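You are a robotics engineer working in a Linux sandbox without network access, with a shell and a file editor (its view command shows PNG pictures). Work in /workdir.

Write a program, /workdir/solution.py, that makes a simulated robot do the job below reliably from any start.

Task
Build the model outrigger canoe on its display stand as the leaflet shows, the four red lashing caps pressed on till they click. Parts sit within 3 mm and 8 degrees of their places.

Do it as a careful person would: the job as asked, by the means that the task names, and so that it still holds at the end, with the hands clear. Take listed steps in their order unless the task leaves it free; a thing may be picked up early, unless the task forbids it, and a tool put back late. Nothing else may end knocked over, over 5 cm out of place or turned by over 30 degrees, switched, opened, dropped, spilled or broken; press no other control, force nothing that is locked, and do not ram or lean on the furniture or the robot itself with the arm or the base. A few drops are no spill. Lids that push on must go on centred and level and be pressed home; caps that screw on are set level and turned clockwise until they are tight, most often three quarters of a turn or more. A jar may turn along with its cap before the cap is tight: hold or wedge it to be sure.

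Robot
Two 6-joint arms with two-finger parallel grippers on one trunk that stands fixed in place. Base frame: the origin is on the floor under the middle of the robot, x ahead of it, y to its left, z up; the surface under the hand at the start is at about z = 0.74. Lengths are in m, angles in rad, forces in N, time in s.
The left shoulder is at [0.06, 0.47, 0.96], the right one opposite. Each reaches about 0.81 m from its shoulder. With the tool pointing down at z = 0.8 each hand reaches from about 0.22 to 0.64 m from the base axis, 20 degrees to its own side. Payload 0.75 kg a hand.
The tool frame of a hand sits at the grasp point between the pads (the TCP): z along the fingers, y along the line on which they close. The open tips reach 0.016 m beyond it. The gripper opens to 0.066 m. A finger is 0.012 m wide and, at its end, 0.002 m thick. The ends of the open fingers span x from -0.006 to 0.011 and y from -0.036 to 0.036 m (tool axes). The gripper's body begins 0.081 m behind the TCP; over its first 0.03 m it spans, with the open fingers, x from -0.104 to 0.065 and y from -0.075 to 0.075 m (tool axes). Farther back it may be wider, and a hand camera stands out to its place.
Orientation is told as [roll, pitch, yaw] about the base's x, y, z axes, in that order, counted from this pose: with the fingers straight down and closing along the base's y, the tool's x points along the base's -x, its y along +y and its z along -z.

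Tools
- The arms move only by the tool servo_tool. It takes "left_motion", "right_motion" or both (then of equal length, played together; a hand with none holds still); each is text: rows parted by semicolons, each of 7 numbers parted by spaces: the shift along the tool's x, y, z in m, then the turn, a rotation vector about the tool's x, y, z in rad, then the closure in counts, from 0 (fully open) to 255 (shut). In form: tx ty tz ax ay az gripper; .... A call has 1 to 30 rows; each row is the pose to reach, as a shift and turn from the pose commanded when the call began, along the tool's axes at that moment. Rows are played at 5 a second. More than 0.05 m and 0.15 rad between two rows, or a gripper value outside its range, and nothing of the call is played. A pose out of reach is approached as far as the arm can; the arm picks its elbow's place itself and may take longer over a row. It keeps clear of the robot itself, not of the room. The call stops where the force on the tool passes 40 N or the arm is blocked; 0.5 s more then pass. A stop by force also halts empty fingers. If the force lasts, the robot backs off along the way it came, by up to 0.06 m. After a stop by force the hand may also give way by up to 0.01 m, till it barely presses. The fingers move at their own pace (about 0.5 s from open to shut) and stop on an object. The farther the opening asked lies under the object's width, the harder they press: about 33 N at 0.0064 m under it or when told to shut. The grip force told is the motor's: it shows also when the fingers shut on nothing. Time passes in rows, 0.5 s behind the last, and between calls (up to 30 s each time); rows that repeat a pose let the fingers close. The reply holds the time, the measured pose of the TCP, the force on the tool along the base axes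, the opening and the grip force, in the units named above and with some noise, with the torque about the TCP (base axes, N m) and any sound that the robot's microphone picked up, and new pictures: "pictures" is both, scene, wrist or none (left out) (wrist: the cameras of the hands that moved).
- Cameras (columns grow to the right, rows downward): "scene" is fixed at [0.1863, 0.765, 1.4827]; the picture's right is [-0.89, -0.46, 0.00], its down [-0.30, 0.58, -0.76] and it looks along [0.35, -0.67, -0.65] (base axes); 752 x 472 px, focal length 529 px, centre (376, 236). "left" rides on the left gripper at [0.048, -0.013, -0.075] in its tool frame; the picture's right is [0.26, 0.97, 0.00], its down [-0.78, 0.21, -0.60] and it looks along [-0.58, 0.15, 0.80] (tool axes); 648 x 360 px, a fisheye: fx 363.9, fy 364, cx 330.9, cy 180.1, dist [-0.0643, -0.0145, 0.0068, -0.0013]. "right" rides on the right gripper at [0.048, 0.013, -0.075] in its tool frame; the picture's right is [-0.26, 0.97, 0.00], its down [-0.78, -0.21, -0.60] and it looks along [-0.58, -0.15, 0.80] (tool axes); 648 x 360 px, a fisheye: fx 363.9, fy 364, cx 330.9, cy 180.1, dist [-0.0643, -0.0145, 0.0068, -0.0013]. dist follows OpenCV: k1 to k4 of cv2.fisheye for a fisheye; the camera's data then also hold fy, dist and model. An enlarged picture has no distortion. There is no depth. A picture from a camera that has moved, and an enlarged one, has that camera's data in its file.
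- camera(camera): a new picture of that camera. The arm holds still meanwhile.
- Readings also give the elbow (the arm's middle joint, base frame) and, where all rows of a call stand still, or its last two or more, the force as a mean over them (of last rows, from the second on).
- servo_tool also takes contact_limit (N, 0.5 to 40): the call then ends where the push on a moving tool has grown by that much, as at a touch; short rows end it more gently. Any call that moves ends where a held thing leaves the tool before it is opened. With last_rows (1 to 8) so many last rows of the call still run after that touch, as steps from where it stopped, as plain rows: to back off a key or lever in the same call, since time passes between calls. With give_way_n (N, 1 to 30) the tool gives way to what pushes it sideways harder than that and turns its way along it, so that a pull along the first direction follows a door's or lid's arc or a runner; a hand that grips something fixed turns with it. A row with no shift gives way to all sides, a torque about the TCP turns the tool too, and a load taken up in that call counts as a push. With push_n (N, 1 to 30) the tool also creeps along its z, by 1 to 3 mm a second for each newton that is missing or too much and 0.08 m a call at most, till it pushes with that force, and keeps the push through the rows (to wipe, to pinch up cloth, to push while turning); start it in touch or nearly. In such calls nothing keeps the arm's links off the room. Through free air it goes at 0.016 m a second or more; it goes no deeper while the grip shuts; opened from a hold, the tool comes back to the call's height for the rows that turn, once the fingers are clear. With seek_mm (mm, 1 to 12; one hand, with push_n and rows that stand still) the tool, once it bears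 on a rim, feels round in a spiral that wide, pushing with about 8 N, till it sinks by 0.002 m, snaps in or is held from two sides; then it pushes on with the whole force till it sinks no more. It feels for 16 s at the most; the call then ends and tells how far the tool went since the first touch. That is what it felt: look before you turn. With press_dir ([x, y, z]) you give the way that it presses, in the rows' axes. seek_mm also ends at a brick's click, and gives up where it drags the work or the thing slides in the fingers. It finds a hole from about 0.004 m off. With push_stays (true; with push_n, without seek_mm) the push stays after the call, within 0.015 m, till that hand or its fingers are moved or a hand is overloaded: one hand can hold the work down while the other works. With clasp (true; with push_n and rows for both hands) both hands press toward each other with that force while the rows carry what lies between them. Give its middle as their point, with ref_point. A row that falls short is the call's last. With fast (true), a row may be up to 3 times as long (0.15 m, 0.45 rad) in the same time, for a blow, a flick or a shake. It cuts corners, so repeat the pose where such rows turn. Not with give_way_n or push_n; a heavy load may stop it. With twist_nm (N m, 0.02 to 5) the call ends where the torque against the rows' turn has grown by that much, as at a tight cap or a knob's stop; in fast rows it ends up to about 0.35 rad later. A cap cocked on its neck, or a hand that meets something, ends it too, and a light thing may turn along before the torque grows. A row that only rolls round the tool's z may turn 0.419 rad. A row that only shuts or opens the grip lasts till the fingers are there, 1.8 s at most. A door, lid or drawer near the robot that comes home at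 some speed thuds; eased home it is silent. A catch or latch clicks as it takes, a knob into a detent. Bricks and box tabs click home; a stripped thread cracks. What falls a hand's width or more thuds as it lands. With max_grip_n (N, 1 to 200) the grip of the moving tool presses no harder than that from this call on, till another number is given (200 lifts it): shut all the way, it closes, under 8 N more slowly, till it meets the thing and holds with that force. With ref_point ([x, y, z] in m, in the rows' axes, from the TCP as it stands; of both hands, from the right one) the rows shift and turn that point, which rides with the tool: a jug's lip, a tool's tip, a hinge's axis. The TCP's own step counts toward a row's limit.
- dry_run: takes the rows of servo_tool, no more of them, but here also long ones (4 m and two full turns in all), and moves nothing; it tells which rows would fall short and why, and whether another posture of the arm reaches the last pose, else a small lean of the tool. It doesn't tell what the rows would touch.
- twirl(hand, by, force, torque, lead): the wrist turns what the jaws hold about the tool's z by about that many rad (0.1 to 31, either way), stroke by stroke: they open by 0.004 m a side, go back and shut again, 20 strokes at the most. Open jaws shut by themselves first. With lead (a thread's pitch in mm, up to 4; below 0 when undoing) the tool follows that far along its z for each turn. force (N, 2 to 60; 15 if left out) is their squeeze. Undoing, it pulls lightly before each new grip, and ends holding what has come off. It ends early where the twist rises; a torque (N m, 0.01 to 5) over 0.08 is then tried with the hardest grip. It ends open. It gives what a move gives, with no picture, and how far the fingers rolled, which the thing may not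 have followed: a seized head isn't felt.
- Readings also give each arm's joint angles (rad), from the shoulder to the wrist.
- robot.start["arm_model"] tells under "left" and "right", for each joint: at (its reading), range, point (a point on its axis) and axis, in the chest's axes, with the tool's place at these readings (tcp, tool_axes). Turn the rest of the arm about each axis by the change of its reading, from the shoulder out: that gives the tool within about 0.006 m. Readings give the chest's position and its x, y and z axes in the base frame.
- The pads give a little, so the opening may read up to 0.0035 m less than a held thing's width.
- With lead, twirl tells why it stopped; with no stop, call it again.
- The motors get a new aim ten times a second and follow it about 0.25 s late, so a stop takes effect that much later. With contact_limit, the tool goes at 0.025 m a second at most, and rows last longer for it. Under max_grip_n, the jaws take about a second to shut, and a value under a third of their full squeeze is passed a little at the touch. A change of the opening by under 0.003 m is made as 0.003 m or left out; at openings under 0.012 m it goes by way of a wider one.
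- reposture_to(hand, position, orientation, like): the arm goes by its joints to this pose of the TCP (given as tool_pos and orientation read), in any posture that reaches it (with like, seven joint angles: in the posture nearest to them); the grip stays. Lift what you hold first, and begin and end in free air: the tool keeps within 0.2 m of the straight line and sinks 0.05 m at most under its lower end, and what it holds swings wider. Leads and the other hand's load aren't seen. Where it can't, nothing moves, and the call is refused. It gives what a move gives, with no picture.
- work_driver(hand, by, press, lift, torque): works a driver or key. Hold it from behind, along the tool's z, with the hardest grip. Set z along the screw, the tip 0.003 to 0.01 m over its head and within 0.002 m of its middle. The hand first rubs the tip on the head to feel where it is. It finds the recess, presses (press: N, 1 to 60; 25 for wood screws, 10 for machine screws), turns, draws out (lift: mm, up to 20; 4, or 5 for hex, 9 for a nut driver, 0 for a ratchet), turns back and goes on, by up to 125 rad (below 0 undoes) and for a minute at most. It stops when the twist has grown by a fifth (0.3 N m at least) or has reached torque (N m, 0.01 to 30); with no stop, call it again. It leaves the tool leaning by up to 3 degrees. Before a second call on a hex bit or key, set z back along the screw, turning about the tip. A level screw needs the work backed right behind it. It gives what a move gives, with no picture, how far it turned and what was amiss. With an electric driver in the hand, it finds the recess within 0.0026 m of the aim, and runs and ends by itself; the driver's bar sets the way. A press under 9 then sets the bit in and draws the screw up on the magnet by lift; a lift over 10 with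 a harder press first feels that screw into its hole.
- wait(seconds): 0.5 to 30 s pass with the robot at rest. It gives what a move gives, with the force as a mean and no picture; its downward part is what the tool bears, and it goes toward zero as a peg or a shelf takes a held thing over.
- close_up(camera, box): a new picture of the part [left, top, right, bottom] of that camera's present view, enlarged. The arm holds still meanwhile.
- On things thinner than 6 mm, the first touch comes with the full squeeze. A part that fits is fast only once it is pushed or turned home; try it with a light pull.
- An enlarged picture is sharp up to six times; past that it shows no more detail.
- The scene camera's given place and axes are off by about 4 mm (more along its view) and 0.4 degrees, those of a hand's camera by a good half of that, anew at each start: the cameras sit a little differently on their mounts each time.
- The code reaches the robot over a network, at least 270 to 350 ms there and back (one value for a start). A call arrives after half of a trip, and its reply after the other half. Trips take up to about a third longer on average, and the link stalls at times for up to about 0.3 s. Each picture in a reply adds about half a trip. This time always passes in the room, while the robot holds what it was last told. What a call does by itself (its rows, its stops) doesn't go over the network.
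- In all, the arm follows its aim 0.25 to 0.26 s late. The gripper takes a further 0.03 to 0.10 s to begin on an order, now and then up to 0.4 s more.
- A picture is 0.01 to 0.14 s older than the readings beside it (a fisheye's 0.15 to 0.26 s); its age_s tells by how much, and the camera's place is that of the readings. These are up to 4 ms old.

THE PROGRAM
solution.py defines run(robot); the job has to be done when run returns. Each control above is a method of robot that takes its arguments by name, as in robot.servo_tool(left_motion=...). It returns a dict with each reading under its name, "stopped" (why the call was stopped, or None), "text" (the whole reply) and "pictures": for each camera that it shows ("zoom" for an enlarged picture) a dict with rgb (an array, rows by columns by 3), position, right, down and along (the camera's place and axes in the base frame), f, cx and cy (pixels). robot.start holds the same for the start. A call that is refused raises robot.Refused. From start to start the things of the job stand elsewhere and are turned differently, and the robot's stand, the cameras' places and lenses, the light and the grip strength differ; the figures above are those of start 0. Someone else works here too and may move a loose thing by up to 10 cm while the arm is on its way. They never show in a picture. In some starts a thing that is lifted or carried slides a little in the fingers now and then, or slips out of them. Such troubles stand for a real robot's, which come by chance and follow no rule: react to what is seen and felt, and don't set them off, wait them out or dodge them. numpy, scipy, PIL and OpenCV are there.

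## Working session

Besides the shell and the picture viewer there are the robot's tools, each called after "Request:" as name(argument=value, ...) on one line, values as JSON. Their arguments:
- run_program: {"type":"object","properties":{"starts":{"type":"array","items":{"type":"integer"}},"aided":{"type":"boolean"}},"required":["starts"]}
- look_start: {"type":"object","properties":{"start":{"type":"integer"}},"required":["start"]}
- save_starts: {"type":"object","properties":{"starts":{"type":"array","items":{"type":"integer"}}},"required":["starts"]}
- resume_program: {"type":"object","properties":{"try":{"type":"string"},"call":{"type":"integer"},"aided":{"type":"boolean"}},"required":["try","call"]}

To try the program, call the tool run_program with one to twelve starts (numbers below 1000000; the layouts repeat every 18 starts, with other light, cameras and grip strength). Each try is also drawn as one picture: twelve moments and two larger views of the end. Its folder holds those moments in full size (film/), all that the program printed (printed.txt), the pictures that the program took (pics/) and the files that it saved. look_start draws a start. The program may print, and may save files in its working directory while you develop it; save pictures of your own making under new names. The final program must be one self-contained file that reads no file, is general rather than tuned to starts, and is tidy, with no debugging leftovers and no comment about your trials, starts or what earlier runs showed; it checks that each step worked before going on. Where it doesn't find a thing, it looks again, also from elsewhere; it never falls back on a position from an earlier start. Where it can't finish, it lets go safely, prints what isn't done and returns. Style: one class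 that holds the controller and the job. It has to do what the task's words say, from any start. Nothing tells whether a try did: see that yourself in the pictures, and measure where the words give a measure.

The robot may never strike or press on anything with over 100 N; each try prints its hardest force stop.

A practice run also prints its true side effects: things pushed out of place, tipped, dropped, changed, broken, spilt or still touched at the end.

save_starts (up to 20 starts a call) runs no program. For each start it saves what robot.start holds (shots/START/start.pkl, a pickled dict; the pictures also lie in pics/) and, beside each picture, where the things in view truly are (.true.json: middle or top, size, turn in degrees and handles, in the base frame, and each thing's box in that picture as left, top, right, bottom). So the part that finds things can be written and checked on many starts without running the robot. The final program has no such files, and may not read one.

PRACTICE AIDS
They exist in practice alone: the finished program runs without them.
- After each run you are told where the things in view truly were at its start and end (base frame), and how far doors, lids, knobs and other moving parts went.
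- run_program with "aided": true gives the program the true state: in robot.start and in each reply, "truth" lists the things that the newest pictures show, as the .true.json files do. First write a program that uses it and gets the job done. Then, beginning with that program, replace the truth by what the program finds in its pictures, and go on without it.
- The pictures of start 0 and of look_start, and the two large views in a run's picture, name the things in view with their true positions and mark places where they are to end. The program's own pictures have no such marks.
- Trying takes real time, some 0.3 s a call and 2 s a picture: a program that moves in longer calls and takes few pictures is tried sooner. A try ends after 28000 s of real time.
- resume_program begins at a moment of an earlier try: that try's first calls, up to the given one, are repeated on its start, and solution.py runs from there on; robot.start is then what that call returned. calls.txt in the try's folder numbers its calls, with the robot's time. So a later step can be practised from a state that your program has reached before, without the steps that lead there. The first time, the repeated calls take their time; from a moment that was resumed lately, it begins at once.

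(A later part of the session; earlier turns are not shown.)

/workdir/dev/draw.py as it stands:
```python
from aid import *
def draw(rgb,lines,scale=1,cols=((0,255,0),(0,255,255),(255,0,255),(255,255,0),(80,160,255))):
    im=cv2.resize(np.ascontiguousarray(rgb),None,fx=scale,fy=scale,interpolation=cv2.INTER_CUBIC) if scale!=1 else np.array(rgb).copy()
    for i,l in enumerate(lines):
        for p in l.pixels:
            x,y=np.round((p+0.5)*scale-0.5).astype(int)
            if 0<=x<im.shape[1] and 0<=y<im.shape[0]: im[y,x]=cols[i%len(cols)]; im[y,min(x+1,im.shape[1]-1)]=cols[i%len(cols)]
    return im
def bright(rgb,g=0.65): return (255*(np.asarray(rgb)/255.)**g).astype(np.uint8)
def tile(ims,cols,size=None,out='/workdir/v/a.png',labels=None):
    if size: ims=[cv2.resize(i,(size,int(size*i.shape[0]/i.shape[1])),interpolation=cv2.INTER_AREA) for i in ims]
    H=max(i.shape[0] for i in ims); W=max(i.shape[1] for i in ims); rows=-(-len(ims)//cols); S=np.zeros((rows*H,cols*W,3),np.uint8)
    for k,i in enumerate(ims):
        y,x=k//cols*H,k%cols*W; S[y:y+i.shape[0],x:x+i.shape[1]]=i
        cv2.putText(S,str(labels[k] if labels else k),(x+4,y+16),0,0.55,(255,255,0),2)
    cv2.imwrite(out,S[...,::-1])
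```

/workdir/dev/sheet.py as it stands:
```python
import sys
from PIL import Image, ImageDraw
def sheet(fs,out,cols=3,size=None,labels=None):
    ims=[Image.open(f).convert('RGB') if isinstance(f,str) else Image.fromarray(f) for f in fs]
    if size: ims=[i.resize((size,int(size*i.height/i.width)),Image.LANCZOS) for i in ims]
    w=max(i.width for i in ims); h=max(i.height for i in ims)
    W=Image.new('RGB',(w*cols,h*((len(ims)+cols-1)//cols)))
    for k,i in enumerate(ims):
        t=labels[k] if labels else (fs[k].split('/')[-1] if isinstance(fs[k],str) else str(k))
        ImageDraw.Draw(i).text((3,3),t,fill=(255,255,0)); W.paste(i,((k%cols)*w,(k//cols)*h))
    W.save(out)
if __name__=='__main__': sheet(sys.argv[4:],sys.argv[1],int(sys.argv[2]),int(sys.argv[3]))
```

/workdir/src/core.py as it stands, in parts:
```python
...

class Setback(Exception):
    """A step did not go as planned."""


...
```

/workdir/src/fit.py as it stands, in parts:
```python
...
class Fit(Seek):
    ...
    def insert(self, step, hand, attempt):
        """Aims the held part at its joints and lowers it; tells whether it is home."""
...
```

```bash
cd /workdir; cat src/body.py; cat src/kit.py
```

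```text
from sight import *

# ------------------------------------------------------------------ the gripper

FINGERS = {side: finger_shape(side) for side in (-1, 1)}
PAD = np.array([3.5, 0, 11]) * MM
TIP = PAD + Z * 0.005
WIDEST = 0.066
CLOSURES = ([0, 0.0099, 0.019, 0.035, 0.05, WIDEST], [255, 220, 180, 120, 60, 0])
STIFFNESS = np.array([43, 265, 227, 10.4, 37, 10.4])
WOBBLE = np.array([1.5, 2, 2, 3, 3, 3]) * 1e-3
# Friction leaves each joint this far from its aim (rad), after turning backward and forward.
LAG = np.array([[3.8, 52, 11.5, 2.6, 4.7, 4.5], [-3.1, 2.5, -1, -3.6, -5.2, -3.2]]) * 1e-3
# A joint that moves at all ends up about this far from where it should.
JITTER = np.array([1.3, 2.5, 2.5, 2.2, 2.8, 2.5]) * 1e-3


def gripper_body(hand):
    """The rail, wrist, motor and camera."""
    y = -13 * SIDE[hand]
    return [box(-23, 23, -79, 79, -109, -74), box(-37, 32, -34, 34, -225, -100), box(-110, -37, -26, 26, -149, -97), box(23, 69, y - 15, y + 15, -99, -72)]


JAWS = [*[loft([oblong(-2, 9, 0, s * 2, 16), oblong(-32, 32, s * 5, s * 28, -62)]) for s in (-1, 1)],
        *[box(-32, 32, s * 5, s * 28, -80, -62) for s in (-1, 1)]]
BODY = {hand: shape(*gripper_body(hand)) for hand in HANDS}
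GRIPPER = {hand: shape(*JAWS, *gripper_body(hand)) for hand in HANDS}
GRIPPER_SIDES = np.array([-1, 1, -1, 1, 0, 0, 0, 0])
GRIPPER_SLACK = np.array([0, 0, 2, 2, 4, 4, 4, 3]) * MM
LIMBS = {1: shape(box(-30, 85, -55, 55, -30, 325)), 2: shape(box(-28, 28, -42, 42, -25, 300))}


def gripper_gap(hand, points, opening):
    """The least gap between the gripper and points in the tool's frame."""
    near = points[(np.abs(points - [-0.02, 0, -0.1]) < [0.125, 0.115, 0.155]).all(1)]
    if not len(near):
        return 0.03
    planes = GRIPPER[hand].planes[:, :6]
    reach = planes[..., 3] - planes[..., 1] * GRIPPER_SIDES[:, None] * opening / 2 - GRIPPER_SLACK[:, None]
    return (planes[..., :3].reshape(-1, 3) @ near.T + reach.reshape(-1, 1)).reshape(-1, 6, len(near)).max(1).min()


def gripper_points(hand, opening, step=1):
    """Points on the gripper's surface, in the tool's frame."""
    return np.concatenate([BODY[hand].skin[::6 * step**2], *[form.skin[::step] + Y * side * opening / 2 for side, form in FINGERS.items()]])


def tip_height(T, opening):
    """How high the lowest corner of the fingertips is."""
    x, y, z, height = np.moveaxis(T[..., 2, :], -1, 0)
    return height + z * 0.016 + np.minimum(x * -0.002, x * 0.009) - np.abs(y) * (opening / 2 + 0.002)


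def headroom(T, corners):
    """How far points that ride on T (one pose or many) are from the table, and from the bench and the feet of the arms."""
    x, z = (T[..., i, :3] @ corners.T + T[..., i, 3:] for i in (0, 2))
    return np.minimum(z - TABLE, np.minimum(np.maximum(x - 0.18, z - 0.835), np.maximum(x - 0.13, z - 1.02))).min(-1)


def spread_for(width):
    """The opening with which the fingers go around something of this width."""
    return np.minimum(WIDEST, width + 13 * MM)


def raised(T, width):
    """A grasp's pose, moved up a little where the fingertips would touch the table."""
    return shifted(T, np.clip(TABLE + 1.5 * MM - tip_height(T, spread_for(width)), 0, 5 * MM)[..., None] * Z)


def skewed(T, width, askew):
    """A grasp's pose turned about the vertical, and the width it has to span: the fingers turn the part as they close."""
    R, pad = rotation(Z * askew), T[..., :3, :3] @ PAD + T[..., :3, 3]
    return shifted(frame(R) @ T, pad - pad @ R.T), width / math.cos(askew) + 0.022 * abs(math.tan(askew))
from body import *

# ------------------------------------------------------------------ the kit


def site(point, closing, up, width, most=120, turns=1, spins=False):
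    """The grasps at a point of a part: the pads close along closing, and the tool leans from -up about that line.

    A part that is held by a round shaft spins easily in the fingers.
    """
    grasps = []
    for lean, flip, turn in itertools.product(np.radians(np.arange(-most, most + 1, 12)), (1, -1), range(turns)):
        spin = rotation(up * np.pi * turn / turns)
        y, z = spin @ unit(np.array(closing)) * flip, spin @ rotation(unit(np.array(closing)) * lean) @ -up
        R = np.c_[np.cross(y, z), y, z]
        grasps.append(Record(T=frame(R, np.array(point) * MM - R @ PAD), point=np.array(point) * MM, width=width * MM, spins=spins))
    return grasps


def edgewise(point, closing, width):
    """The grasps on the edges of a flat part, which are the only ones while it lies on a face."""
    return [grasp for side in (-1, 1) for grasp in site(point, closing, side * Y, width, 60)]


def rest(form, weight_at, down):
    """The pose on a table, with its weight over the origin, of a shape that lies on the face its weight bears on along down."""
    faces = ConvexHull(form.corners).equations
    heights = -faces[:, :3] @ weight_at - faces[:, 3]
    face = np.argmax(faces[:, :3] @ down / heights)
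    R = swing(faces[face, :3], -Z)
    return frame(R, Z * heights[face] - R @ weight_at)


def kind(form, turns, weight_at, downs, *sites):
    """A kind of part: its shape, the turns about z that leave it alike, its centre of mass, how it can lie and its grasps."""
    grasps = [grasp for grasps in sites for grasp in grasps
              if min(gripper_gap(hand, apply(inverse(grasp.T), form.skin), grasp.width + 6 * MM) for hand in HANDS) > 0]
    turns, weight_at = np.array([placed(yaw=2 * np.pi * i / turns) for i in range(turns)]), np.array(weight_at) * MM
    return Record(form=form, turns=turns, weight_at=weight_at, grasps=grasps, rests=[rest(form, weight_at, down) for down in downs],
                  gaps={}, tools=np.array([turns @ grasp.T for grasp in grasps]), widths=np.array([[grasp.width] for grasp in grasps]))


def sail_sites(top, heights):
    widths = np.interp([*heights, 37], [15, top], [10.8, 5.6])
    return [site((0, 0, z), Y, Z, width, turns=4 if z == 37 else 1, spins=True) for z, width in zip([*heights, 37], widths)]


KINDS = {
    "stand": kind(stand_shape(), 1, (0, 0, 7), [-Z], *[site((s * x, y, 24), Y, Z, width, 48) for s in (-1, 1) for x, y, width in ((50, -61, 37), (60, 55, 56.4))]),
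    "float": kind(float_shape(), 2, (0, 0, 11), [-Z, Y], *[site((x, 0, 9), Y, Z, 20.6, 72) for x in (0, 24)]),
    "hull": kind(hull_shape(), 2, (0, 0, 20), [-Z, Y], *[site((x, 0, 25), Y, Z, 45.5, 60) for x in (0, 23)]),
    "seat": kind(seat_shape(), 2, (0, 0, 12), [-Z, X, Z], *[site((0, y, 14), X, Z, 14, 180) for y in (0, 20.5)], site((0, 0, 16.5), Y, Z, 51.8, 180)),
    "boom": kind(boom_shape(), 2, (0, 0, 4.5), [-Z, X, unit(Z + X * 0.9)], *[site((0, y, 6), X, Z, 14.2, 180) for y in (0, 28, 52)]),
    "cap": kind(cap_shape(), 24, (0, 0, 7.3), [-Z, Z, X], site((0, 0, 9.5), Y, Z, 15.6, 180)),
    "platform": kind(platform_shape(), 2, (0, 0, 4), [-Z, unit(Z + Y * 0.4)], *[site((x, 0, 6), Y, Z, 46, 72) for x in (0, 20, 60)]),
    "tiki": kind(tiki_shape(), 1, (0, 0, 24), [-Z, X, Y, -X, -Y], site((0, 0, 35), Y, Z, 21.6, 96, 8), site((0, 0, 9), Y, Z, 20.2, 120, 2)),
    "drum": kind(drum_shape(), 24, (0, 0, 16), [-Z, Z, X], site((0, 0, 19), Y, Z, 24.4, 180)),
    "prow": kind(prow_shape(), 1, (-20, 0, 9), [Y, -Y, -Z], *[site((x, 0, z), Y, Z, 11.6) for x, z in ((-6, 8), (-28, 12), (-52, 22))],
                 edgewise((-24, 0, 10.5), (0.27, 0, 0.96), 13.5), edgewise((-42, 0, 16), (0.45, 0, 0.89), 11.5)),
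    "stern": kind(stern_shape(), 1, (15, 0, 26), [Y, -Y], *[site((x, 0, z), Y, Z, 11.6) for x, z in ((8, 14), (20, 36), (26, 62))],
                  edgewise((21, 0, 38), (0.96, 0, -0.27), 17)),
    "paddle": kind(paddle_shape(), 2, (0, 0, 70), [Y], site((0, 0, 88), Y, Z, 4.2), site((0, 0, 50), Y, Z, 6.4, turns=4, spins=True)),
    "large_sail": kind(large_sail_shape(), 1, (25, 0, 125), [Y, -Y], *sail_sites(230, (75, 125, 195))),
    "small_sail": kind(small_sail_shape(), 1, (17, 0, 100), [Y, -Y], *sail_sites(170, (72, 102, 137))),
    "paddle_rack": kind(paddle_rack_shape(), 2, (0, 0, 2), [-Z]),
    "post_rack": kind(post_rack_shape(), 2, (0, 0, 2), [-Z]),
    "sail_rack": kind(sail_rack_shape(), 2, (0, 0, 2), [-Z]),
    "rail": kind(rail_shape(), 2, (0, 0, 2), [-Z]),
}


# The flat tops that a part may lie on: half their length, half their width and their height.
TOPS = {"stand": np.array([150, 87.5, 12]) * MM, "rail": np.array([4.7, 61.2, 4.4]) * MM,
        **{name: KINDS[name].form.corners.max(0) for name in KINDS if name.endswith("rack")}}
# The parts that come in racks: the rack, how far from its middle the slots are, how high the part's origin is and how it leans.
SLOTS = {"large_sail": ("sail_rack", 66, 4, 0.05), "small_sail": ("sail_rack", 66, 4, 0.05), "paddle": ("paddle_rack", 40.3, 4, 0),
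         "stern": ("post_rack", 75, 19.3, 0.035), "prow": ("post_rack", 75, 19.3, -0.06)}
# The order in which things are looked for: large ones first, so that they can't be taken for small ones.
KIT = ("stand", "hull", "float", "post_rack", "sail_rack", "paddle_rack", "large_sail", "small_sail", "stern", "paddle", "paddle", "platform",
       "boom", "boom", "rail", "prow", "drum", "tiki", "seat", "seat", "seat", "cap", "cap", "cap", "cap")
LARGE = KIT.index("stern")
# The parts that lie in the stand's cradles.
BOATS = ("float", "hull")


def leaflet():
    """The steps in the leaflet's order.

    Each has a part's place on the stand (mm), how deep the part goes in, and its joints: the step that holds it there
    and the point of the part that first engages.
    """
    steps = []

    def step(name, place, depth, *joints):
        steps.append(Record(kind=name, T=placed(*place), depth=depth * MM, thing=None, done=False, suspect=False, clicked=False, attempts=0, failures=[],
                            hosts=[host for host, _ in joints], points=np.array([point for _, point in joints]) * MM))
        return steps[-1]

    keel, foot, hull_y, float_y = 21.3, (0, 0, 0), 54.75, -61.25
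    deck, middle = keel + 39.6, (hull_y + float_y) / 2
    stand = step("stand", (0, 0, 0), 0)
    outrigger = step("float", (0, float_y, keel), 12, (stand, (-50, 0, 0)), (stand, (50, 0, 0)))
    hull = step("hull", (0, hull_y, keel), 12, (stand, (-60, 0, 0)), (stand, (60, 0, 0)))
    for x in (46, 0, -46):
        step("seat", (x, hull_y, deck - 13.2), 13.2, (hull, foot))
    booms = [step("boom", (x, middle, deck), 19.4, (hull, (0, 58, 0)), (outrigger, (0, -58, 0))) for x in (85, -85)]
    for host, x in itertools.product((hull, outrigger), (85, -85)):
        step("cap", (x, host.T[1, 3] / MM, deck + 10.7), 8.7, (host, foot))
    platform = step("platform", (0, middle, deck + 9.8), 9.2, (booms[0], (85, 0, 0)), (booms[1], (-85, 0, 0)))
    step("tiki", (-36, middle, deck + 18.8), 10, (platform, foot))
    step("drum", (36, middle, deck + 18.8), 10, (platform, foot))
    step("prow", (-178, hull_y, deck), 15.2, (hull, (0, 0, -15.2)))
    step("stern", (178, hull_y, deck), 15.2, (hull, (0, 0, -15.2)))
    for x in (128.3, -128.3):
        step("paddle", (x, -5.3, 14), 16.3, (stand, foot))
    step("large_sail", (-128, hull_y, deck - 14), 14, (hull, foot))
    step("small_sail", (128, hull_y, deck - 14), 14, (hull, foot))
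    return steps
```

```bash
cd /workdir; cat > dev/pics.py <<'E'
"""python dev/pics.py RUN t0 t1 [cols size]: contact sheet of a built-file run's enlarged pictures between two times."""
import os,sys,json
sys.path.insert(0,'/workdir/dev')
from sheet import sheet
def listing(r):
    calls=[l.split() for l in open(f'/workdir/runs/{r}/calls.txt') if l[0].isdigit()]
    cu=[(int(c[0]),float(c[1])) for c in calls if c[3]=='close_up']
    pics=sorted(int(f.split('_')[0]) for f in os.listdir(f'/workdir/runs/{r}/pics') if f.endswith('zoom.png'))
    return [(c,t,f'/workdir/runs/{r}/pics/{p:03d}_zoom.png') for (c,t),p in zip(cu,pics)]
if __name__=='__main__':
    r,t0,t1=sys.argv[1],float(sys.argv[2]),float(sys.argv[3])
    L=[x for x in listing(r) if t0<=x[1]<=t1]
    print(len(L))
    L=L[:30]
    sheet([f for _,_,f in L],'/workdir/v/a.png',int(sys.argv[4]) if len(sys.argv)>4 else 5,int(sys.argv[5]) if len(sys.argv)>5 else 320,['%d %.0fs'%(c,t) for c,t,_ in L])
E
cat runs/049_start73/printed.txt; cat runs/049_start81/printed.txt; cat runs/049_start77/printed.txt; cat runs/049_start85/printed.txt
```

```text
At 505 s: the seat is not where it was
At 1139 s: the right hand slid off its cap
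At 1240 s: the left hand slid off its cap
At 1656 s: the tiki does not sit right
At 2139 s: the fingers did not close on the large_sail
At 2164 s: the large_sail can't be made out in the hand
At 2190 s: the large_sail can't be made out in the hand
At 2201 s: the large_sail can't be made out in the hand
At 2226 s: the large_sail can't be made out in the hand
At 2246 s: the large_sail can't be made out in the hand
At 2586 s: the small_sail did not go in
The canoe is built.
At 674 s: the seat can't go in as it is held
At 2118 s: the small_sail is not where it was
At 2257 s: the small_sail did not go in
The canoe is built.
At 1469 s: the left hand was stopped: stopped in row 7 (left hand): the held thing left the tool; the commanded pose is now the measured one
At 1806 s: the right hand was stopped: stopped in row 5 (right hand): the held thing left the tool; the commanded pose is now the measured one
The canoe is built.
At 321 s: the right hand was stopped: stopped in row 6 (right hand): the held thing left the tool; the commanded pose is now the measured one
At 396 s: the stand is not where it was dragged
At 1315 s: the tiki does not sit right
The canoe is built.
```

```bash
cd /workdir; cat src/sight.py
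```

```text
from shapes import *

# ------------------------------------------------------------------ edges in pictures

DIRECTIONS = 12
CHANNELS = np.array([[0.35, 0.45, 0.2], [1.5, -1.5, 0], [0.55, 0.55, -1.1]], np.float32)


def camera_frame(picture):
    u, _, v = np.linalg.svd(np.array([picture["right"], picture["down"], picture["along"]]).T)
    return frame(u @ v, picture["position"])


def make_view(picture):
    """A pinhole picture as log brightness and two log colour ratios."""
    rgb = np.asarray(picture["rgb"])
    image = np.log(cv2.GaussianBlur(rgb.astype(np.float32), (0, 0), 0.8) + 14) @ CHANNELS.T
    image[..., 1:] = cv2.GaussianBlur(image[..., 1:], (0, 0), 0.8)
    return Record(rgb=rgb, image=image, f=picture["f"], centre=np.array([picture["cx"], picture["cy"]]) - 0.5,
                  size=np.array(rgb.shape[1::-1]), distances=None, tones=None)


def project(view, points):
    return points[..., :2] / np.maximum(points[..., 2:], 1e-3) * view.f + view.centre


def inside(view, points):
    pixels = project(view, points)
    return (points[..., 2] > 0.03) & (pixels > 4).all(-1) & (pixels < view.size - 5).all(-1)


def hidden(form, T, points, grow):
    """Which camera-frame points the shape at T hides, with its faces moved out by grow."""
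    back = inverse(T)
    eye, rays = back[:3, 3], points @ T[:3, :3]
    lengths = norm(rays, axis=1)
    rays = rays / lengths[:, None]
    centres, radii = form.centres - eye, form.radii + max(grow, 0)
    at = rays @ centres.T
    ray, lump = np.nonzero(((centres**2).sum(1) - at**2 < radii**2) & (at - radii < lengths[:, None]) & (at + radii > 0))
    hit = np.zeros(len(points), bool)
    if len(ray):
        planes = form.planes[lump]
        slope = np.einsum("npk,nk->np", planes[..., :3], rays[ray])
        cross = (grow - planes[..., :3] @ eye - planes[..., 3]) / np.where(slope == 0, 1e-12, slope)
        enter, leave = np.where(slope < 0, cross, 0).max(1), np.where(slope >= 0, cross, np.inf).min(1)
        hit[ray[enter < np.minimum(leave, lengths[ray] - 0.3 * MM)]] = True
    return hit


def unhidden(points, keep, covers):
    for form, T, grow in covers:
        if len(keep):
            keep = keep[~hidden(form, T, points[keep], grow)]
    return keep


def thinned(items, count):
    return items if len(items) <= count else items[np.linspace(0, len(items) - 1, count).astype(int)]


def outline(view, form, T, covers=(), count=300):
    """Points on those edges of the shape at T (camera frame) that the view should show."""
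    E = form.edges
    to_eye = unit(inverse(T)[:3, 3] - (E[:, 0] + E[:, 1]) / 2)
    one, two = (E[:, 2] * to_eye).sum(1), (E[:, 3] * to_eye).sum(1)
    rim = ((one > 0) != (two > 0)) & (E[:, 3].any(1) | (one > 0.2))
    edge = np.nonzero(rim | (one > 0.05) & (two > 0.05) & form.sharp)[0]
    a, b = apply(T, E[edge, 0]), apply(T, E[edge, 1])
    lengths = norm(np.cross(b - a, unit(a + b)), axis=1) * view.f / np.maximum((a + b)[:, 2] / 2, 0.04)
    run = np.r_[0, np.cumsum(lengths)]
    at = np.arange(2, run[-1], 4)
    k = np.searchsorted(run, at) - 1
    edge, share = edge[k], (at - run[k]) / lengths[k]
    local = E[edge, 0] + share[:, None] * (E[edge, 1] - E[edge, 0])
    points = apply(T, local)
    shown = inside(view, points)
    for cut in form.cuts:
        shown &= ~((local > cut[:, 0]) & (local < cut[:, 1])).all(1)
    keep = thinned(unhidden(points, thinned(np.nonzero(shown)[0], 2 * count), [(form, T, -0.2 * MM), *covers]), count)
    edge, points = edge[keep], points[keep]
    ways = unit(E[edge, 1] - E[edge, 0])
    pixels = project(view, points)
    along = unit(project(view, points + 1e-4 * ways @ T[:3, :3].T) - pixels)
    return Record(edge=edge, share=share[keep], local=local[keep], ways=ways, points=points, pixels=pixels, normals=along[:, ::-1] * [-1, 1])


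def emphasis(normals):
    """Weights for edge points that let each direction count alike, so that the ends of a long thing matter as much as its sides."""
    weights = (normals @ np.linalg.inv(normals.T @ normals + (4 + 0.03 * len(normals)) * np.eye(2)) * normals).sum(1)
    return weights / weights.sum()


def pixel_motion(view, points):
    """The motion in pixels of camera-frame points per twist of them in that frame."""
    x, y, z = points.T
    gain = view.f / z
    per_shift = np.stack([np.c_[gain, 0 * z, -gain * x / z], np.c_[0 * z, gain, -gain * y / z]], 1)
    return np.concatenate([per_shift, np.cross(points[:, None], per_shift)], 2)


def edge_distances(view):
    """For each direction, every pixel's distance to the nearest edge of that direction."""
    if view.distances is None:
        smooth = cv2.GaussianBlur(view.image, (0, 0), 0.9)
        gx, gy = (cv2.Sobel(smooth, cv2.CV_32F, *order, scale=1 / 8) for order in ((1, 0), (0, 1)))
        a, b, c = (gx * gx).sum(2), (gx * gy).sum(2), (gy * gy).sum(2)
        turn, size = np.arctan2(2 * b, a - c) / 2, 8000 * np.sqrt((a + c + np.hypot(a - c, 2 * b)) / 2)
        low = max(100, 3.2 * np.median(size[::4, ::4]))
        edges = cv2.Canny(*[np.clip(size * f(turn), -32000, 32000).astype(np.int16) for f in (np.cos, np.sin)], low, 1.7 * low, L2gradient=True) > 0
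        aligned = [np.abs((turn * DIRECTIONS / np.pi - i + DIRECTIONS / 2) % DIRECTIONS - DIRECTIONS / 2) < 1.1 for i in range(DIRECTIONS)]
        view.distances = np.stack([np.minimum(cv2.distanceTransform((~(edges & m)).astype(np.uint8), cv2.DIST_L2, 3), 250) for m in aligned])
    return view.distances


def closeness(view, pixels, normals, tolerance):
    """From 1 where a point lies on an edge of its direction down to 0 at the tolerance."""
    direction = np.round(np.arctan2(normals[..., 1], normals[..., 0]) * DIRECTIONS / np.pi).astype(int) % DIRECTIONS
    at = np.round(pixels).astype(int)
    held = np.clip(at, 0, view.size - 1)
    near = 1 - (edge_distances(view)[direction, held[..., 1], held[..., 0]] / tolerance) ** 2
    return np.where((at == held).all(-1), np.maximum(near, 0), 0.15)


def hunt(view, pixels, normals, motion, covariance, budget=8000):
    """Searches, from coarse to fine, for the change that lays pixels + motion @ change on edges."""
    some = thinned(np.arange(len(pixels)), 160)
    pixels, normals, motion = pixels[some], normals[some], motion[some]
    variance, axes = np.linalg.eigh(covariance)
    basis = axes * np.sqrt(np.maximum(variance, 0))
    across = np.einsum("ni,nij->nj", normals, motion) @ basis
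    variance, axes = np.linalg.eigh(across.T @ across / len(pixels))
    basis, reach = basis @ axes[:, :-9:-1], np.sqrt(np.maximum(variance[:-9:-1], 1e-9))
    if reach[0] < 1.2:
        return np.zeros(len(basis))
    moves, step = (motion @ basis).astype(np.float32), 2.0
    while np.prod(2 * np.floor(3 * reach / step + 0.3) + 1) > budget:
        step *= 1.1
    grid = np.meshgrid(*[np.arange(-n, n + 1) * step / r for r, n in zip(reach, np.floor(3 * reach / step + 0.3))])
    tries = np.stack(grid, -1).reshape(-1, len(reach))
    tries, random = tries[(tries**2).sum(1) < 14], np.random.default_rng(0)
    while True:
        moved = pixels + (moves @ tries.T.astype(np.float32)).transpose(2, 0, 1)
        score = closeness(view, moved, normals, 1.5 * step + 1).mean(1) - 0.005 * (tries**2).sum(1)
        if step < 1.6:
            return basis @ tries[score.argmax()]
        best, rest = [], tries[np.argsort(-score)[:400]]
        while len(rest) and len(best) < 24:
            best.append(rest[0])
            rest = rest[norm((rest - rest[0]) * reach, axis=1) > 0.8 * step]
        scatter = random.normal(size=(len(best), 60, len(reach))) * np.minimum(0.45 * step / reach, 0.6)
        tries, step = np.concatenate([best, (np.array(best)[:, None] + scatter).reshape(-1, len(reach))]), step * 0.65


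def crossings(view, pixels, normals, reach):
    """The offsets and strengths of the edges that cross each point's normal."""
    steps = np.arange(-reach - 2, reach + 3, dtype=np.float32)
    lines = [cv2.remap(view.image, ((pixels + a * normals[:, ::-1] * [1, -1])[:, None] + steps[:, None] * normals[:, None]).astype(np.float32),
                       None, cv2.INTER_LINEAR, borderMode=cv2.BORDER_REPLICATE) for a in (-3, -1.5, 0, 1.5, 3)]
    mean = sum(lines) / len(lines)
    slope, sideways = norm(mean[:, 2:] - mean[:, :-2], axis=2) / 2, norm(lines[3] - lines[1], axis=2)[:, 2:-2] / 3
    a, b, c = slope[:, :-2], slope[:, 1:-1], slope[:, 2:]
    peak = (b >= a) & (b > c)
    offsets = steps[2:-2] + np.where(peak, (a - c) / np.minimum(2 * (a - 2 * b + c), -1e-9), 0)
    return offsets, peak * np.clip((b - 0.008) / 0.05, 0, 1) * np.clip(1.6 - 2 * sideways / (b + 1e-6), 0, 1)


def nearest_crossing(offsets, strengths, expected, width):
    """For each point the likeliest of its crossings, and how far to trust it."""
    odds = strengths * np.exp(-0.5 * ((offsets - expected[:, None]) / width) ** 2)
    best = np.arange(len(odds)), odds.argmax(1)
    return offsets[best], odds[best] / (odds.sum(1) + 0.15)


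# ------------------------------------------------------------------ finding a shape anywhere in a picture

BEARINGS = np.array([rotation(Z * 2.4 * i) @ [math.sqrt(1 - z * z), 0, z] for i, z in enumerate(np.linspace(-0.995, 0.995, 200))])
EDGE, AHEAD, SKIN, AROUND = slice(0, 64), slice(64, 128), slice(128, 168), slice(168, 192)


def tone_maps(view):
    """For each tone, how likely each pixel has it."""
    if view.tones is None:
        odds = np.array([np.exp(-0.5 * (((view.image - np.float32(view.table + mean)) / np.float32(wide)) ** 2) @ np.ones(3, np.float32))
                         for mean, wide in TONES.values()])
        view.tones = odds / (odds + odds[0] + 0.01)
    return view.tones


def open_pixels(view, covers):
    """The pixels that none of the covers fills."""
    mask = np.ones(view.size[::-1], np.uint8)
    for form, T, _ in covers:
        for lump in form.lumps:
            points = apply(T, lump)
            if points[:, 2].max() > 0.02:
                points[:, 2] = np.maximum(points[:, 2], 0.012)
                cv2.fillConvexPoly(mask, cv2.convexHull(project(view, points).astype(np.int32)), 0)
    return np.pad(cv2.erode(mask, np.ones((7, 7), np.uint8))[2:-2, 2:-2], 2) > 0


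def template(form, bearing):
    """What shows of a shape from one bearing, as points with a tone: on its edges, just ahead on these, on its skin and around it."""
    if bearing not in form.templates:
        R = swing(BEARINGS[bearing], -Z)
        T = frame(R, Z * 0.35 - R @ form.centre)
        line = outline(Record(f=900, centre=np.full(2, 4000), size=np.full(2, 8000)), form, T)
        edge = np.searchsorted(np.cumsum(emphasis(line.normals)), np.linspace(0.004, 0.996, EDGE.stop))
        facing = np.nonzero((form.normals @ BEARINGS[bearing] > 0.3) & (form.tones > 0))[0]
        shown = unhidden(apply(T, form.skin), thinned(facing, 160), [(form, T, -0.2 * MM)])
        inward = unit(form.centres[norm(form.centres - form.skin[shown, None], axis=2).argmin(1)] - form.skin[shown])
        around = np.concatenate([line.points + side * 4 * MM * np.c_[line.normals, 0 * line.share] for side in (-1, 1)])
        around = apply(inverse(T), around[~hidden(form, T, 2 * around, 2 * MM)])
        parts = ((line.local[edge], 0), (line.local[edge] + MM * line.ways[edge], 0),
                 (form.skin[shown] + 0.7 * MM * inward, form.tones[shown]), (around, form.tone))
        form.templates[bearing] = np.concatenate([
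            np.resize(thinned(np.c_[points, tone + 0 * points[:, 0]], part.stop - part.start), (part.stop - part.start, 4))
            for (points, tone), part in zip(parts, (EDGE, AHEAD, SKIN, AROUND))], dtype=np.float32)
    return form.templates[bearing]


def likeness(views, form, poses, tolerance):
    """For each pose: how well the shape's edges and its tones match the views' free pixels, and the share that lies on those."""
    sums = 0
    for view in views:
        R, p = np.split((view.back @ poses)[:, :3].astype(np.float32), [3], 2)
        bearings, which = np.unique((((R * -p).sum(1) - form.centre) @ BEARINGS.T).argmax(1), return_inverse=True)
        model = np.array([template(form, bearing) for bearing in bearings])[which]
        pixels = project(view, model[..., :3] @ R.transpose(0, 2, 1) + p.transpose(0, 2, 1))
        x, y = np.moveaxis(np.clip(pixels + 0.5, 0, view.size - 1).astype(int), -1, 0)
        shown, values = view.free[y, x], tone_maps(view)[model[..., 3].astype(int), y, x]
        values[:, EDGE] = closeness(view, pixels[:, EDGE], (pixels[:, AHEAD] - pixels[:, EDGE])[..., ::-1] * [-1, 1],
                                    2 + tolerance * view.f / np.median(norm(p, axis=1)))
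        sums = sums + np.array([[(values * shown)[:, part].sum(1), shown[:, part].sum(1)] for part in (EDGE, SKIN, AROUND)])
    edges, skin, around = sums[:, 0] / (sums[:, 1] + 0.1)
    return np.c_[edges, skin - 0.6 * around, sums[0, 1] / EDGE.stop / len(views)]


def broadside(view, form, poses):
    """For each pose, how much of a shape the view shows, as a share of the most that any view does."""
    R, p = np.split((view.back @ poses)[:, :3], [3], 2)
    a, b, c = np.moveaxis(form.corners[ConvexHull(form.corners).simplices], 1, 0)
    areas = np.abs(BEARINGS @ np.cross(b - a, c - a).T).sum(1)
    return areas[(((R * -p).sum(1) - form.centre) @ BEARINGS.T).argmax(1)] / areas.max()


def merit(likes):
    """One number from the three that likeness gives; what is hidden counts as a mediocre match."""
    return 0.4 + (likes[..., :2] @ [0.6, 0.4] - 0.4) * likes[..., 2]


def best_poses(views, form, poses, shift, turn, pivot, count=20, axes=np.eye(3), broad=0):
    """Keeps the poses that match best and improves them, in steps that start at shift (mm) and turn about the axes.

    Gives the distinct poses that are left, the best first, and their likeness. Those that are less broadside than broad come last.
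    """
    random, shift, turn = np.random.default_rng(0), np.broadcast_to(shift, 3) * MM, np.broadcast_to(turn, 3)
    pixel = min(np.median(norm((view.back @ poses)[:, :3, 3], axis=1)) / view.f for view in views)
    reach, scale = max(shift.max(), turn.max() * form.radius / 2), 1.0
    marks = form.centre + form.radius * np.r_[np.eye(3), np.zeros((1, 3))] * 0.5
    while True:
        likes = np.concatenate([likeness(views, form, part, scale * reach) for part in np.array_split(poses, len(poses) // 1500 + 1)])
        rest, best = np.argsort((broad and broadside(views[0], form, poses) < broad) - merit(likes))[:40 * count], []
        spots = marks @ poses[:, :3, :3].transpose(0, 2, 1) + poses[:, None, :3, 3]
        while len(rest) and len(best) < count:
            best.append(rest[0])
            rest = rest[norm(spots[rest] - spots[rest[0]], axis=2).mean(1) > max(1.5 * scale * reach, 0.25 * form.radius)]
        poses, scale = poses[best], scale * 0.62
        if scale * reach < 0.5 * pixel:
            return poses, likes[best]
        steps = random.normal(size=(len(poses), 40, 6)) * np.r_[shift, turn] * scale * np.linspace(0, 1.8, 40)[:, None]
        steps, poses = steps.reshape(-1, 6), np.repeat(poses, 40, 0)
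        fixed = poses[:, :3, :3] @ pivot + poses[:, :3, 3]
        poses[:, :3, :3] = Rotation.from_rotvec(steps[:, 3:] @ axes.T).as_matrix() @ poses[:, :3, :3]
        poses[:, :3, 3] = fixed + steps[:, :3] @ axes.T - poses[:, :3, :3] @ pivot
```

```bash
cd /workdir; python dev/pics.py 049_start73 2080 2330 6 300
```

```text
22
```

View /workdir/v/a.png

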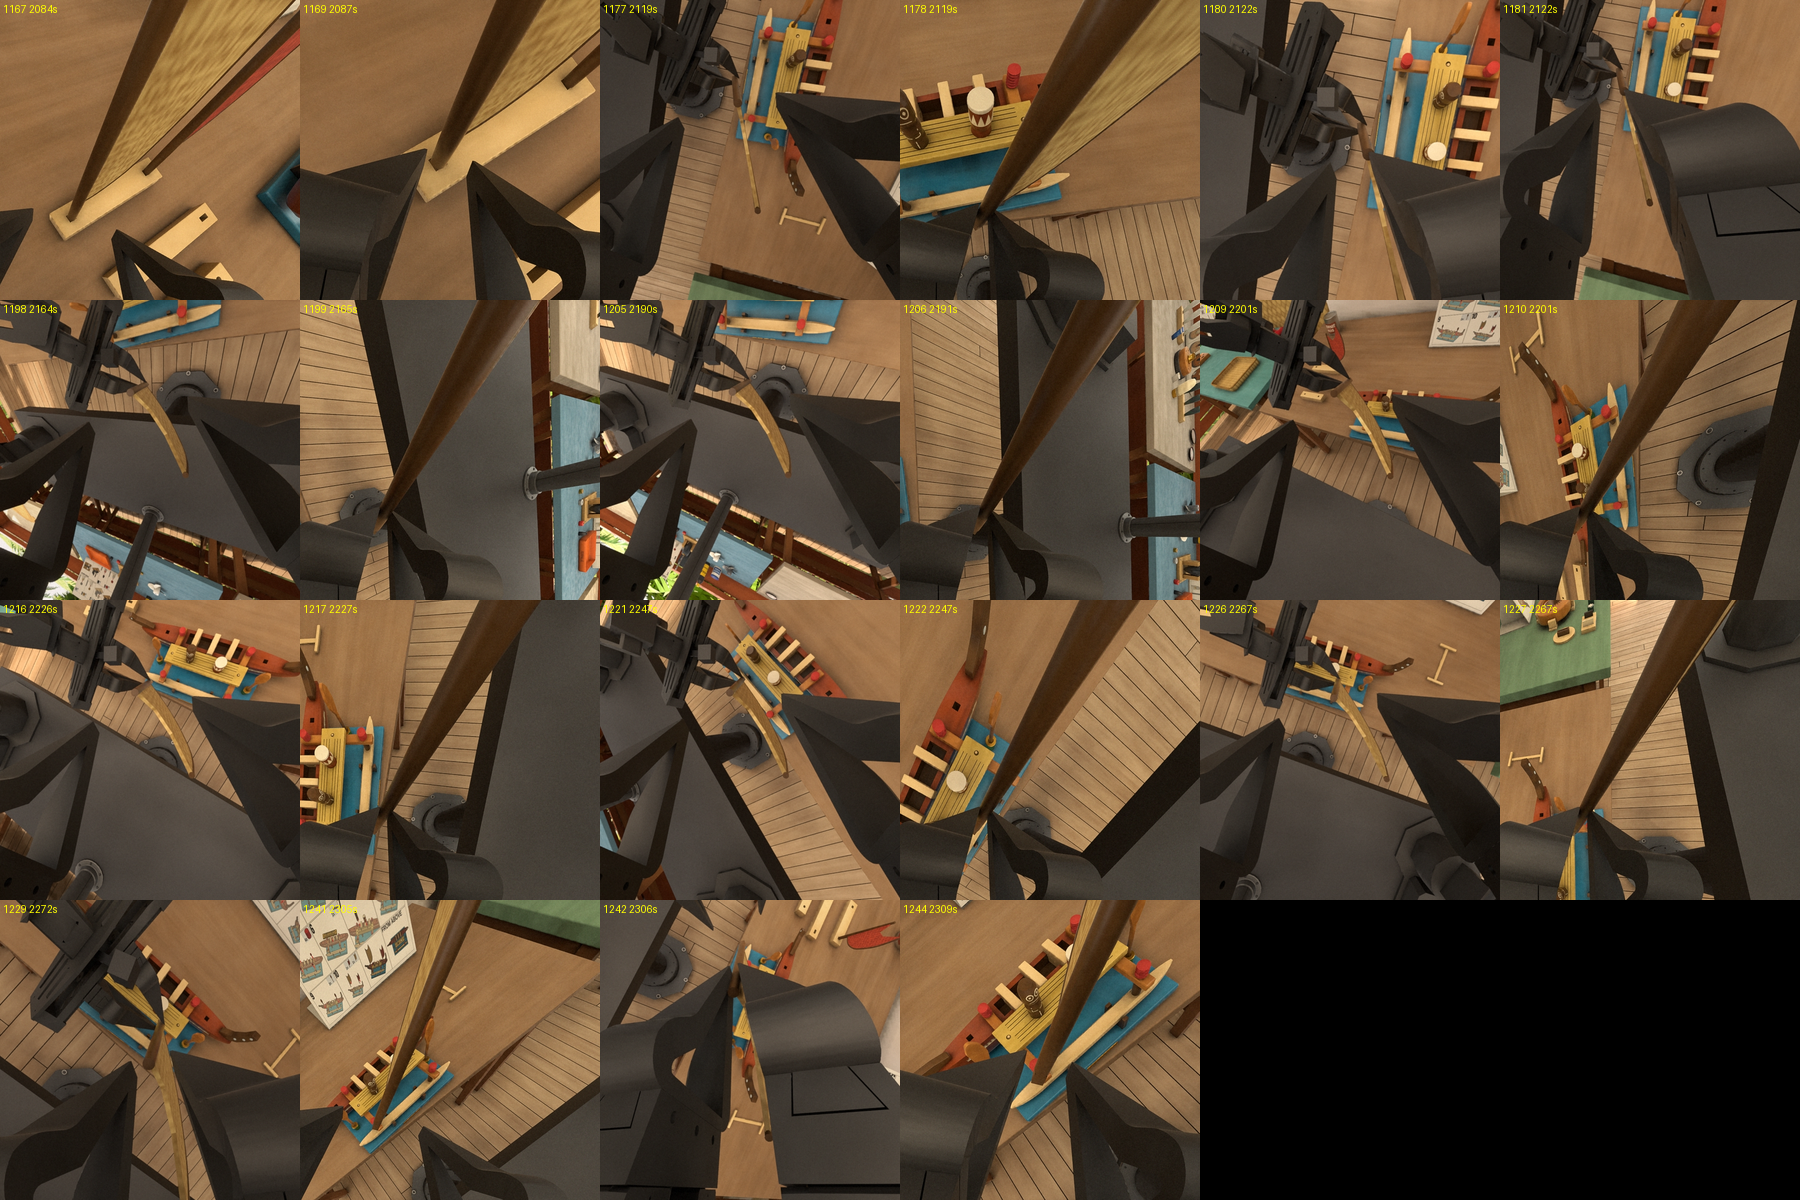

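```bash
cd /workdir; (grep -h "SETBACK" runs/04[1-8]_*/log.txt | sed 's/.*SETBACK //; s/Setback(//; s/row [0-9]*/row N/; s/[0-9.]* N/X N/g' | cut -c1-110; cat runs/049_*/printed.txt | grep "^At" | sed 's/^At [0-9]* s: //; s/row [0-9]*/row N/' | cut -c1-110) | tr -d "'\")" | sort | uniq -c | sort -rn | head -70; ls runs | grep -c "04[1-9]"
```

```text
     25 the stand is not where it was
     21 the seat is gone
      9 the boom does not sit right
      7 no way to take the cap to its place
      6 the tiki does not sit right
      6 the stand is not where it was dragged
      6 the left hand was stopped: stopped in rowX N (left hand: the force on the tool passed its limit at X N (the 
      5 the small_sail is not where it was
      5 the large_sail cant be made out in the hand
      4 the right hand slid off its cap
      4 the boom is fast in its joints
      4 no way to take the platform
      4 found no float
      3 the small_sail did not go in
      3 the right hand was stopped: stopped in rowX N (right hand: the held thing left the tool; the commanded pose 
      3 the platform does not sit right
      3 found no small_sail
      3 found no seat
      3 found no hull
      2 the small_sail cant be made out in the hand
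      2 the seat is not where it was
      2 the right hand was stopped: stopped in row N (right hand: the held thing left the tool; the commanded pose is
      2 the platform has left its place
      2 the left hand was stopped: stopped in row N (left hand: the held thing left the tool; the commanded pose is n
      2 the large_sail does not sit right
      2 the hull has left its place
      2 the float has left its place
      2 the boom did not go in
      2 found no platform
      2 found no paddle
      1 the tiki is fast in its joints
      1 the small_sail is gone
      1 the small_sail does not sit right
      1 the small_sail cant go in as it is held
      1 the seat cant go in as it is held
      1 the right hand was stopped: stopped in rowX N (right hand: the force on the tool passed its limit at X N (th
      1 the prowX Nis not where it was
      1 the prow Nhas been drawn nearer
      1 the paddle has left its place
      1 the left hand slid off its cap
      1 the fingers did not close on the stand
      1 the fingers did not close on the small_sail
      1 the fingers did not close on the large_sail
      1 the boom is not where it was
30
```

```bash
cd /workdir; cat dev/t20.py; cat dev/mock.py | head -120; cat dev/devkit.py
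```

```text
"""offline: the whole job with perfect sight and no physics"""
import os; os.chdir('/tmp')
from mock import *
from top import *
from job import *
import traceback
STOP=os.environ.get('STOP')
class Dry(Job):
    verbose=False
    def note(b,*a):
        if not isinstance(a[0],str): return
        if a[0]=='rake': b.way=a[3]; b.out.append('rake %s %s %s %s %.3f'%(a[1],a[2],a[3].round(3),a[4].round(3),a[5]))
        if b.verbose: print(*a,flush=True)
        elif a[0] in('SETBACK','park','ROUTE') or str(a[0]).startswith('plan') and a[-1]: b.out.append(' '.join(map(str,a if not str(a[0]).startswith('plan') else (b.now,a[0][5:],a[-1]))))
        if a[0]=='-----': b.now=a[2]
    def snap(b,n): b.last=[(t.kind,b.pose(t)) for t in b.things if t.found] if n in('step2','step0') else b.last
    def look(b,camera,things,*a,**k): return np.full(len(things),0.8)
    def face(b,*a): return True
    def regain(b,t,c): return np.full(len(c),0.8)
    def find_again(b,t):
        if t.seen_at is None: raise Setback('found no '+t.kind)
        t.T=shifted(t.T,b.way/2); t.found=True
    def present(b,step,hand,v):
        if step.kind==STOP: raise KeyboardInterrupt
        if v>1: b.out.append('blind '+step.kind)
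        super().present(step,hand,v)
    def search(b,*a,**k): pass
    def lean_on(b,h,q,f,a=0): b.clicks+=f==12
    def grip(b,hand,o,**k):
        super().grip(hand,o,**k)
    def pick(b,th,hand,g,a=0): b.robot.width[hand]=g.width; a and b.out.append("askew %s %.1f"%(th.kind,a)); super().pick(th,hand,g,a)
    def open_and_leave(b,hand): b.robot.width[hand]=0; super().open_and_leave(hand)
    def lag(b,arm,q,way): return 0*q
    def survey(b):
        L=found(b.k); b.searched=np.zeros(len(CELLS))
        for t in b.things:
            n=t.kind; i=next((i for i,(m,W) in enumerate(L) if m==n),None)
            if i is not None: b.put(t,None,L.pop(i)[1])
        b.leaflet=pickle.load(open('/workdir/dev/feet.pkl','rb'))[b.k]; b.leaflet=b.leaflet[b.leaflet[:,1]<0.2]; b.table=(b.cloud()[:,0].min(),0.68,-0.52,0.52); b.front=max(b.table[0]+0.06,0.385)
        for t in b.things:
            if not t.found and t.kind in('cap','seat'):
                s,c=b.free_spots(t,b.cloud()); ok=(s[:,1,3]<-0.22)&(s[:,2,2]>0.99); b.put(t,None,s[ok][0])
        for h in HANDS: b.slide(h,frame(DOWN,REST*[1,SIDE[h],1]))
class M(Mock):
    def servo_tool(s,**kw):
        r=super().servo_tool(**kw)
        for h in HANDS: r[h+'_grip_width']=s.r[h+'_grip_width']=max(s.r[h+'_grip_width'],s.width[h])
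        return r
ims=[]
for k in map(int,sys.argv[1].split(',')):
    m=M(k); m.width=dict.fromkeys(HANDS,0); b=Dry(m); b.k=k%18; b.random=np.random.default_rng(k//18); b.out=[]; b.verbose=len(sys.argv)>2; t0=time.time()
    try: b.build()
    except (Setback,KeyboardInterrupt) as e: pass
    except Exception: traceback.print_exc()
    W=b.pose(b.the('stand')); print(k,'%.0fs'%(time.time()-t0),'sim %.0f'%m.r['t'],(W[:2,3]*1e3).round(),round(np.degrees(heading(W))),'undone',sum(not s.done for s in b.steps),'|'.join(dict.fromkeys(b.out)).replace('handover','H').replace('relay','R'),flush=True); pickle.dump((b.last,[(t.kind,b.pose(t)) for t in b.things if t.found]),open('/tmp/dry%d.pkl'%k,'wb'))
from aid import *
from PIL import Image
class Mock:
    """kinematics only"""
    class Refused(Exception): pass
    def __init__(s,k):
        s.start=pickle.load(open(f'/workdir/shots/{k%18}/start.pkl','rb')); s.r={k:v for k,v in s.start.items() if k!='pictures'}; s.r['stopped']=None
        s.aim={h:frame(DOWN,s.start[h+'_tool_pos']) for h in HANDS}
    def set(s,h,T):
        s.aim[h]=T; s.r[h+'_tool_pos']=T[:3,3].tolist(); s.r[h+'_orientation']=Rotation.from_matrix(T[:3,:3]@DOWN).as_euler('xyz').tolist(); return dict(s.r)
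    def reposture_to(s,hand,position,orientation,like=None): return s.set(hand,frame(Rotation.from_euler('xyz',orientation).as_matrix()@DOWN,position))
    def servo_tool(s,**kw):
        for h in HANDS:
            if h+'_motion' in kw:
                rows=np.array([[float(x) for x in r.split()] for r in kw[h+'_motion'].split(';')]); assert len(rows)<=30; P=[np.eye(4)]+[twist(r[:6]) for r in rows]
                for a,b in zip(P,P[1:]): assert norm((a-b)[:3,3])<=0.05 and angle(a,b)<=0.15
                s.r[h+'_grip_width']=float(np.interp(rows[-1,6],CLOSURES[1][::-1],CLOSURES[0][::-1])); s.r['t']+=0.2*len(rows)+0.8; s.set(h,s.aim[h]@P[-1])
        return dict(s.r)
    def close_up(s,camera,box):
        assert 0<=box[0]<box[2]<=(752 if camera=='scene' else 648) and 0<=box[1]<box[3]<=(472 if camera=='scene' else 360),box
        return dict(pictures=dict(zoom=dict(rgb=np.zeros((648,648,3),np.uint8),f=500,cx=324,cy=324)))
"""development wrappers: logging, overlays, snapshots"""
from draw import *
import os,copy
class Dev:
    tag=''; keep=False
    def begin(s): s.views=[]; s.t0=time.time(); os.makedirs('o',exist_ok=True)
    def say(s,*a): print('[%d %.0fs]'%(s.robot.n,s.reading['t']),*a,file=open('log.txt','a'))
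    def align(s,view,things,*a,**k):
        sc=super().align(view,things,*a,**k); n=s.robot.n
        im=draw(bright(view.rgb),s.outlines(view,things,700)); cv2.putText(im,'%d %s %s'%(n,view.camera.name,' '.join('%s%.2f'%((t.kind or 'f')[:3],x) for t,x in zip(things,sc))),(5,im.shape[0]-8),0,0.7,(255,255,0),2)
        cv2.imwrite('o/%04d.jpg'%n,im[...,::-1],[1,88])
        if s.keep:
            arm=view.camera.parent
            pickle.dump(dict(pic=s.robot.last['pictures']['zoom'],Tc=s.pose(view.camera),cam=view.camera.name,mount=view.camera.T,w={h:s.opening(h) for h in HANDS},tools={h:s.tool(h) for h in HANDS},q={h:s.joints(h) for h in HANDS},
                things=[(t.kind,s.pose(t),getattr(t.parent,'hand',None)) for t in s.things if t.found],tag=s.tag),open('o/%04d.pkl'%n,'wb'))
        return sc
    def send(s,hand,aims,**k):
        q0=s.joints(hand); a0=joints_for(hand,s.aim(hand))
        try: super().send(hand,aims,**k)
        finally: pickle.dump(dict(n=s.robot.n,hand=hand,q0=q0,a0=a0,aims=[joints_for(hand,a) for a in aims[-3:]],count=len(aims),q=s.joints(hand),F=s.reading[hand+'_contact_force'],T=s.reading[hand+'_ft_torque']),open('moves.pkl','ab'))
    def snap(s,name):
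        d={k:v for k,v in vars(s).items() if k not in('robot','views')}; d['reading']={k:v for k,v in s.reading.items() if k!='pictures'}
        forms={id(v.form):k for k,v in KINDS.items()}
        class P(pickle.Pickler):
            def persistent_id(p,o): return forms.get(id(o))
        P(open('snap_%s_%d.pkl'%(name,s.robot.n),'wb')).dump(d)
    def unsnap(s,path):
        class U(pickle.Unpickler):
            def persistent_load(p,k): return KINDS[k].form
        vars(s).update(U(open(path,'rb')).load()); s.robot.n=int(path.split('_')[-1][:-4]); s.begin()
        if not hasattr(s,'leaflet'):
            f=pickle.load(open('/workdir/dev/feet.pkl','rb'))[int(path.split('_start')[1].split('/')[0])%18]; s.leaflet=f[f[:,1]<0.2]
        vars(s).setdefault('drags',0)
        for t in s.things: vars(t).setdefault('propped',False); vars(t).setdefault('sought',0)
        for t in s.steps: vars(t).setdefault('attempts',0); vars(t).setdefault('failures',[]); vars(t).setdefault('suspect',False)
def sheet(run,ids,cols=4,size=480,out='/workdir/v/a.png'):
    import glob
    d=glob.glob('/workdir/runs/%s*'%run)[0]; fs=sorted(glob.glob(d+'/o/*.jpg'))
    fs=[f for f in fs if (ids[0]<=int(f[-8:-4])<=ids[1] if isinstance(ids,tuple) else int(f[-8:-4]) in ids)]
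    tile([cv2.imread(f)[...,::-1] for f in fs],cols,size,out,['']*len(fs))
def resume(cls,robot,run,name):
    import glob
    b=cls.__new__(cls); b.robot=Tap(robot); b.unsnap(glob.glob('/workdir/runs/%s*/snap_%s_*.pkl'%(run,name))[-1]); return b
if __name__=='__main__': sheet(sys.argv[1],eval(sys.argv[2]),*map(int,sys.argv[3:]))
```

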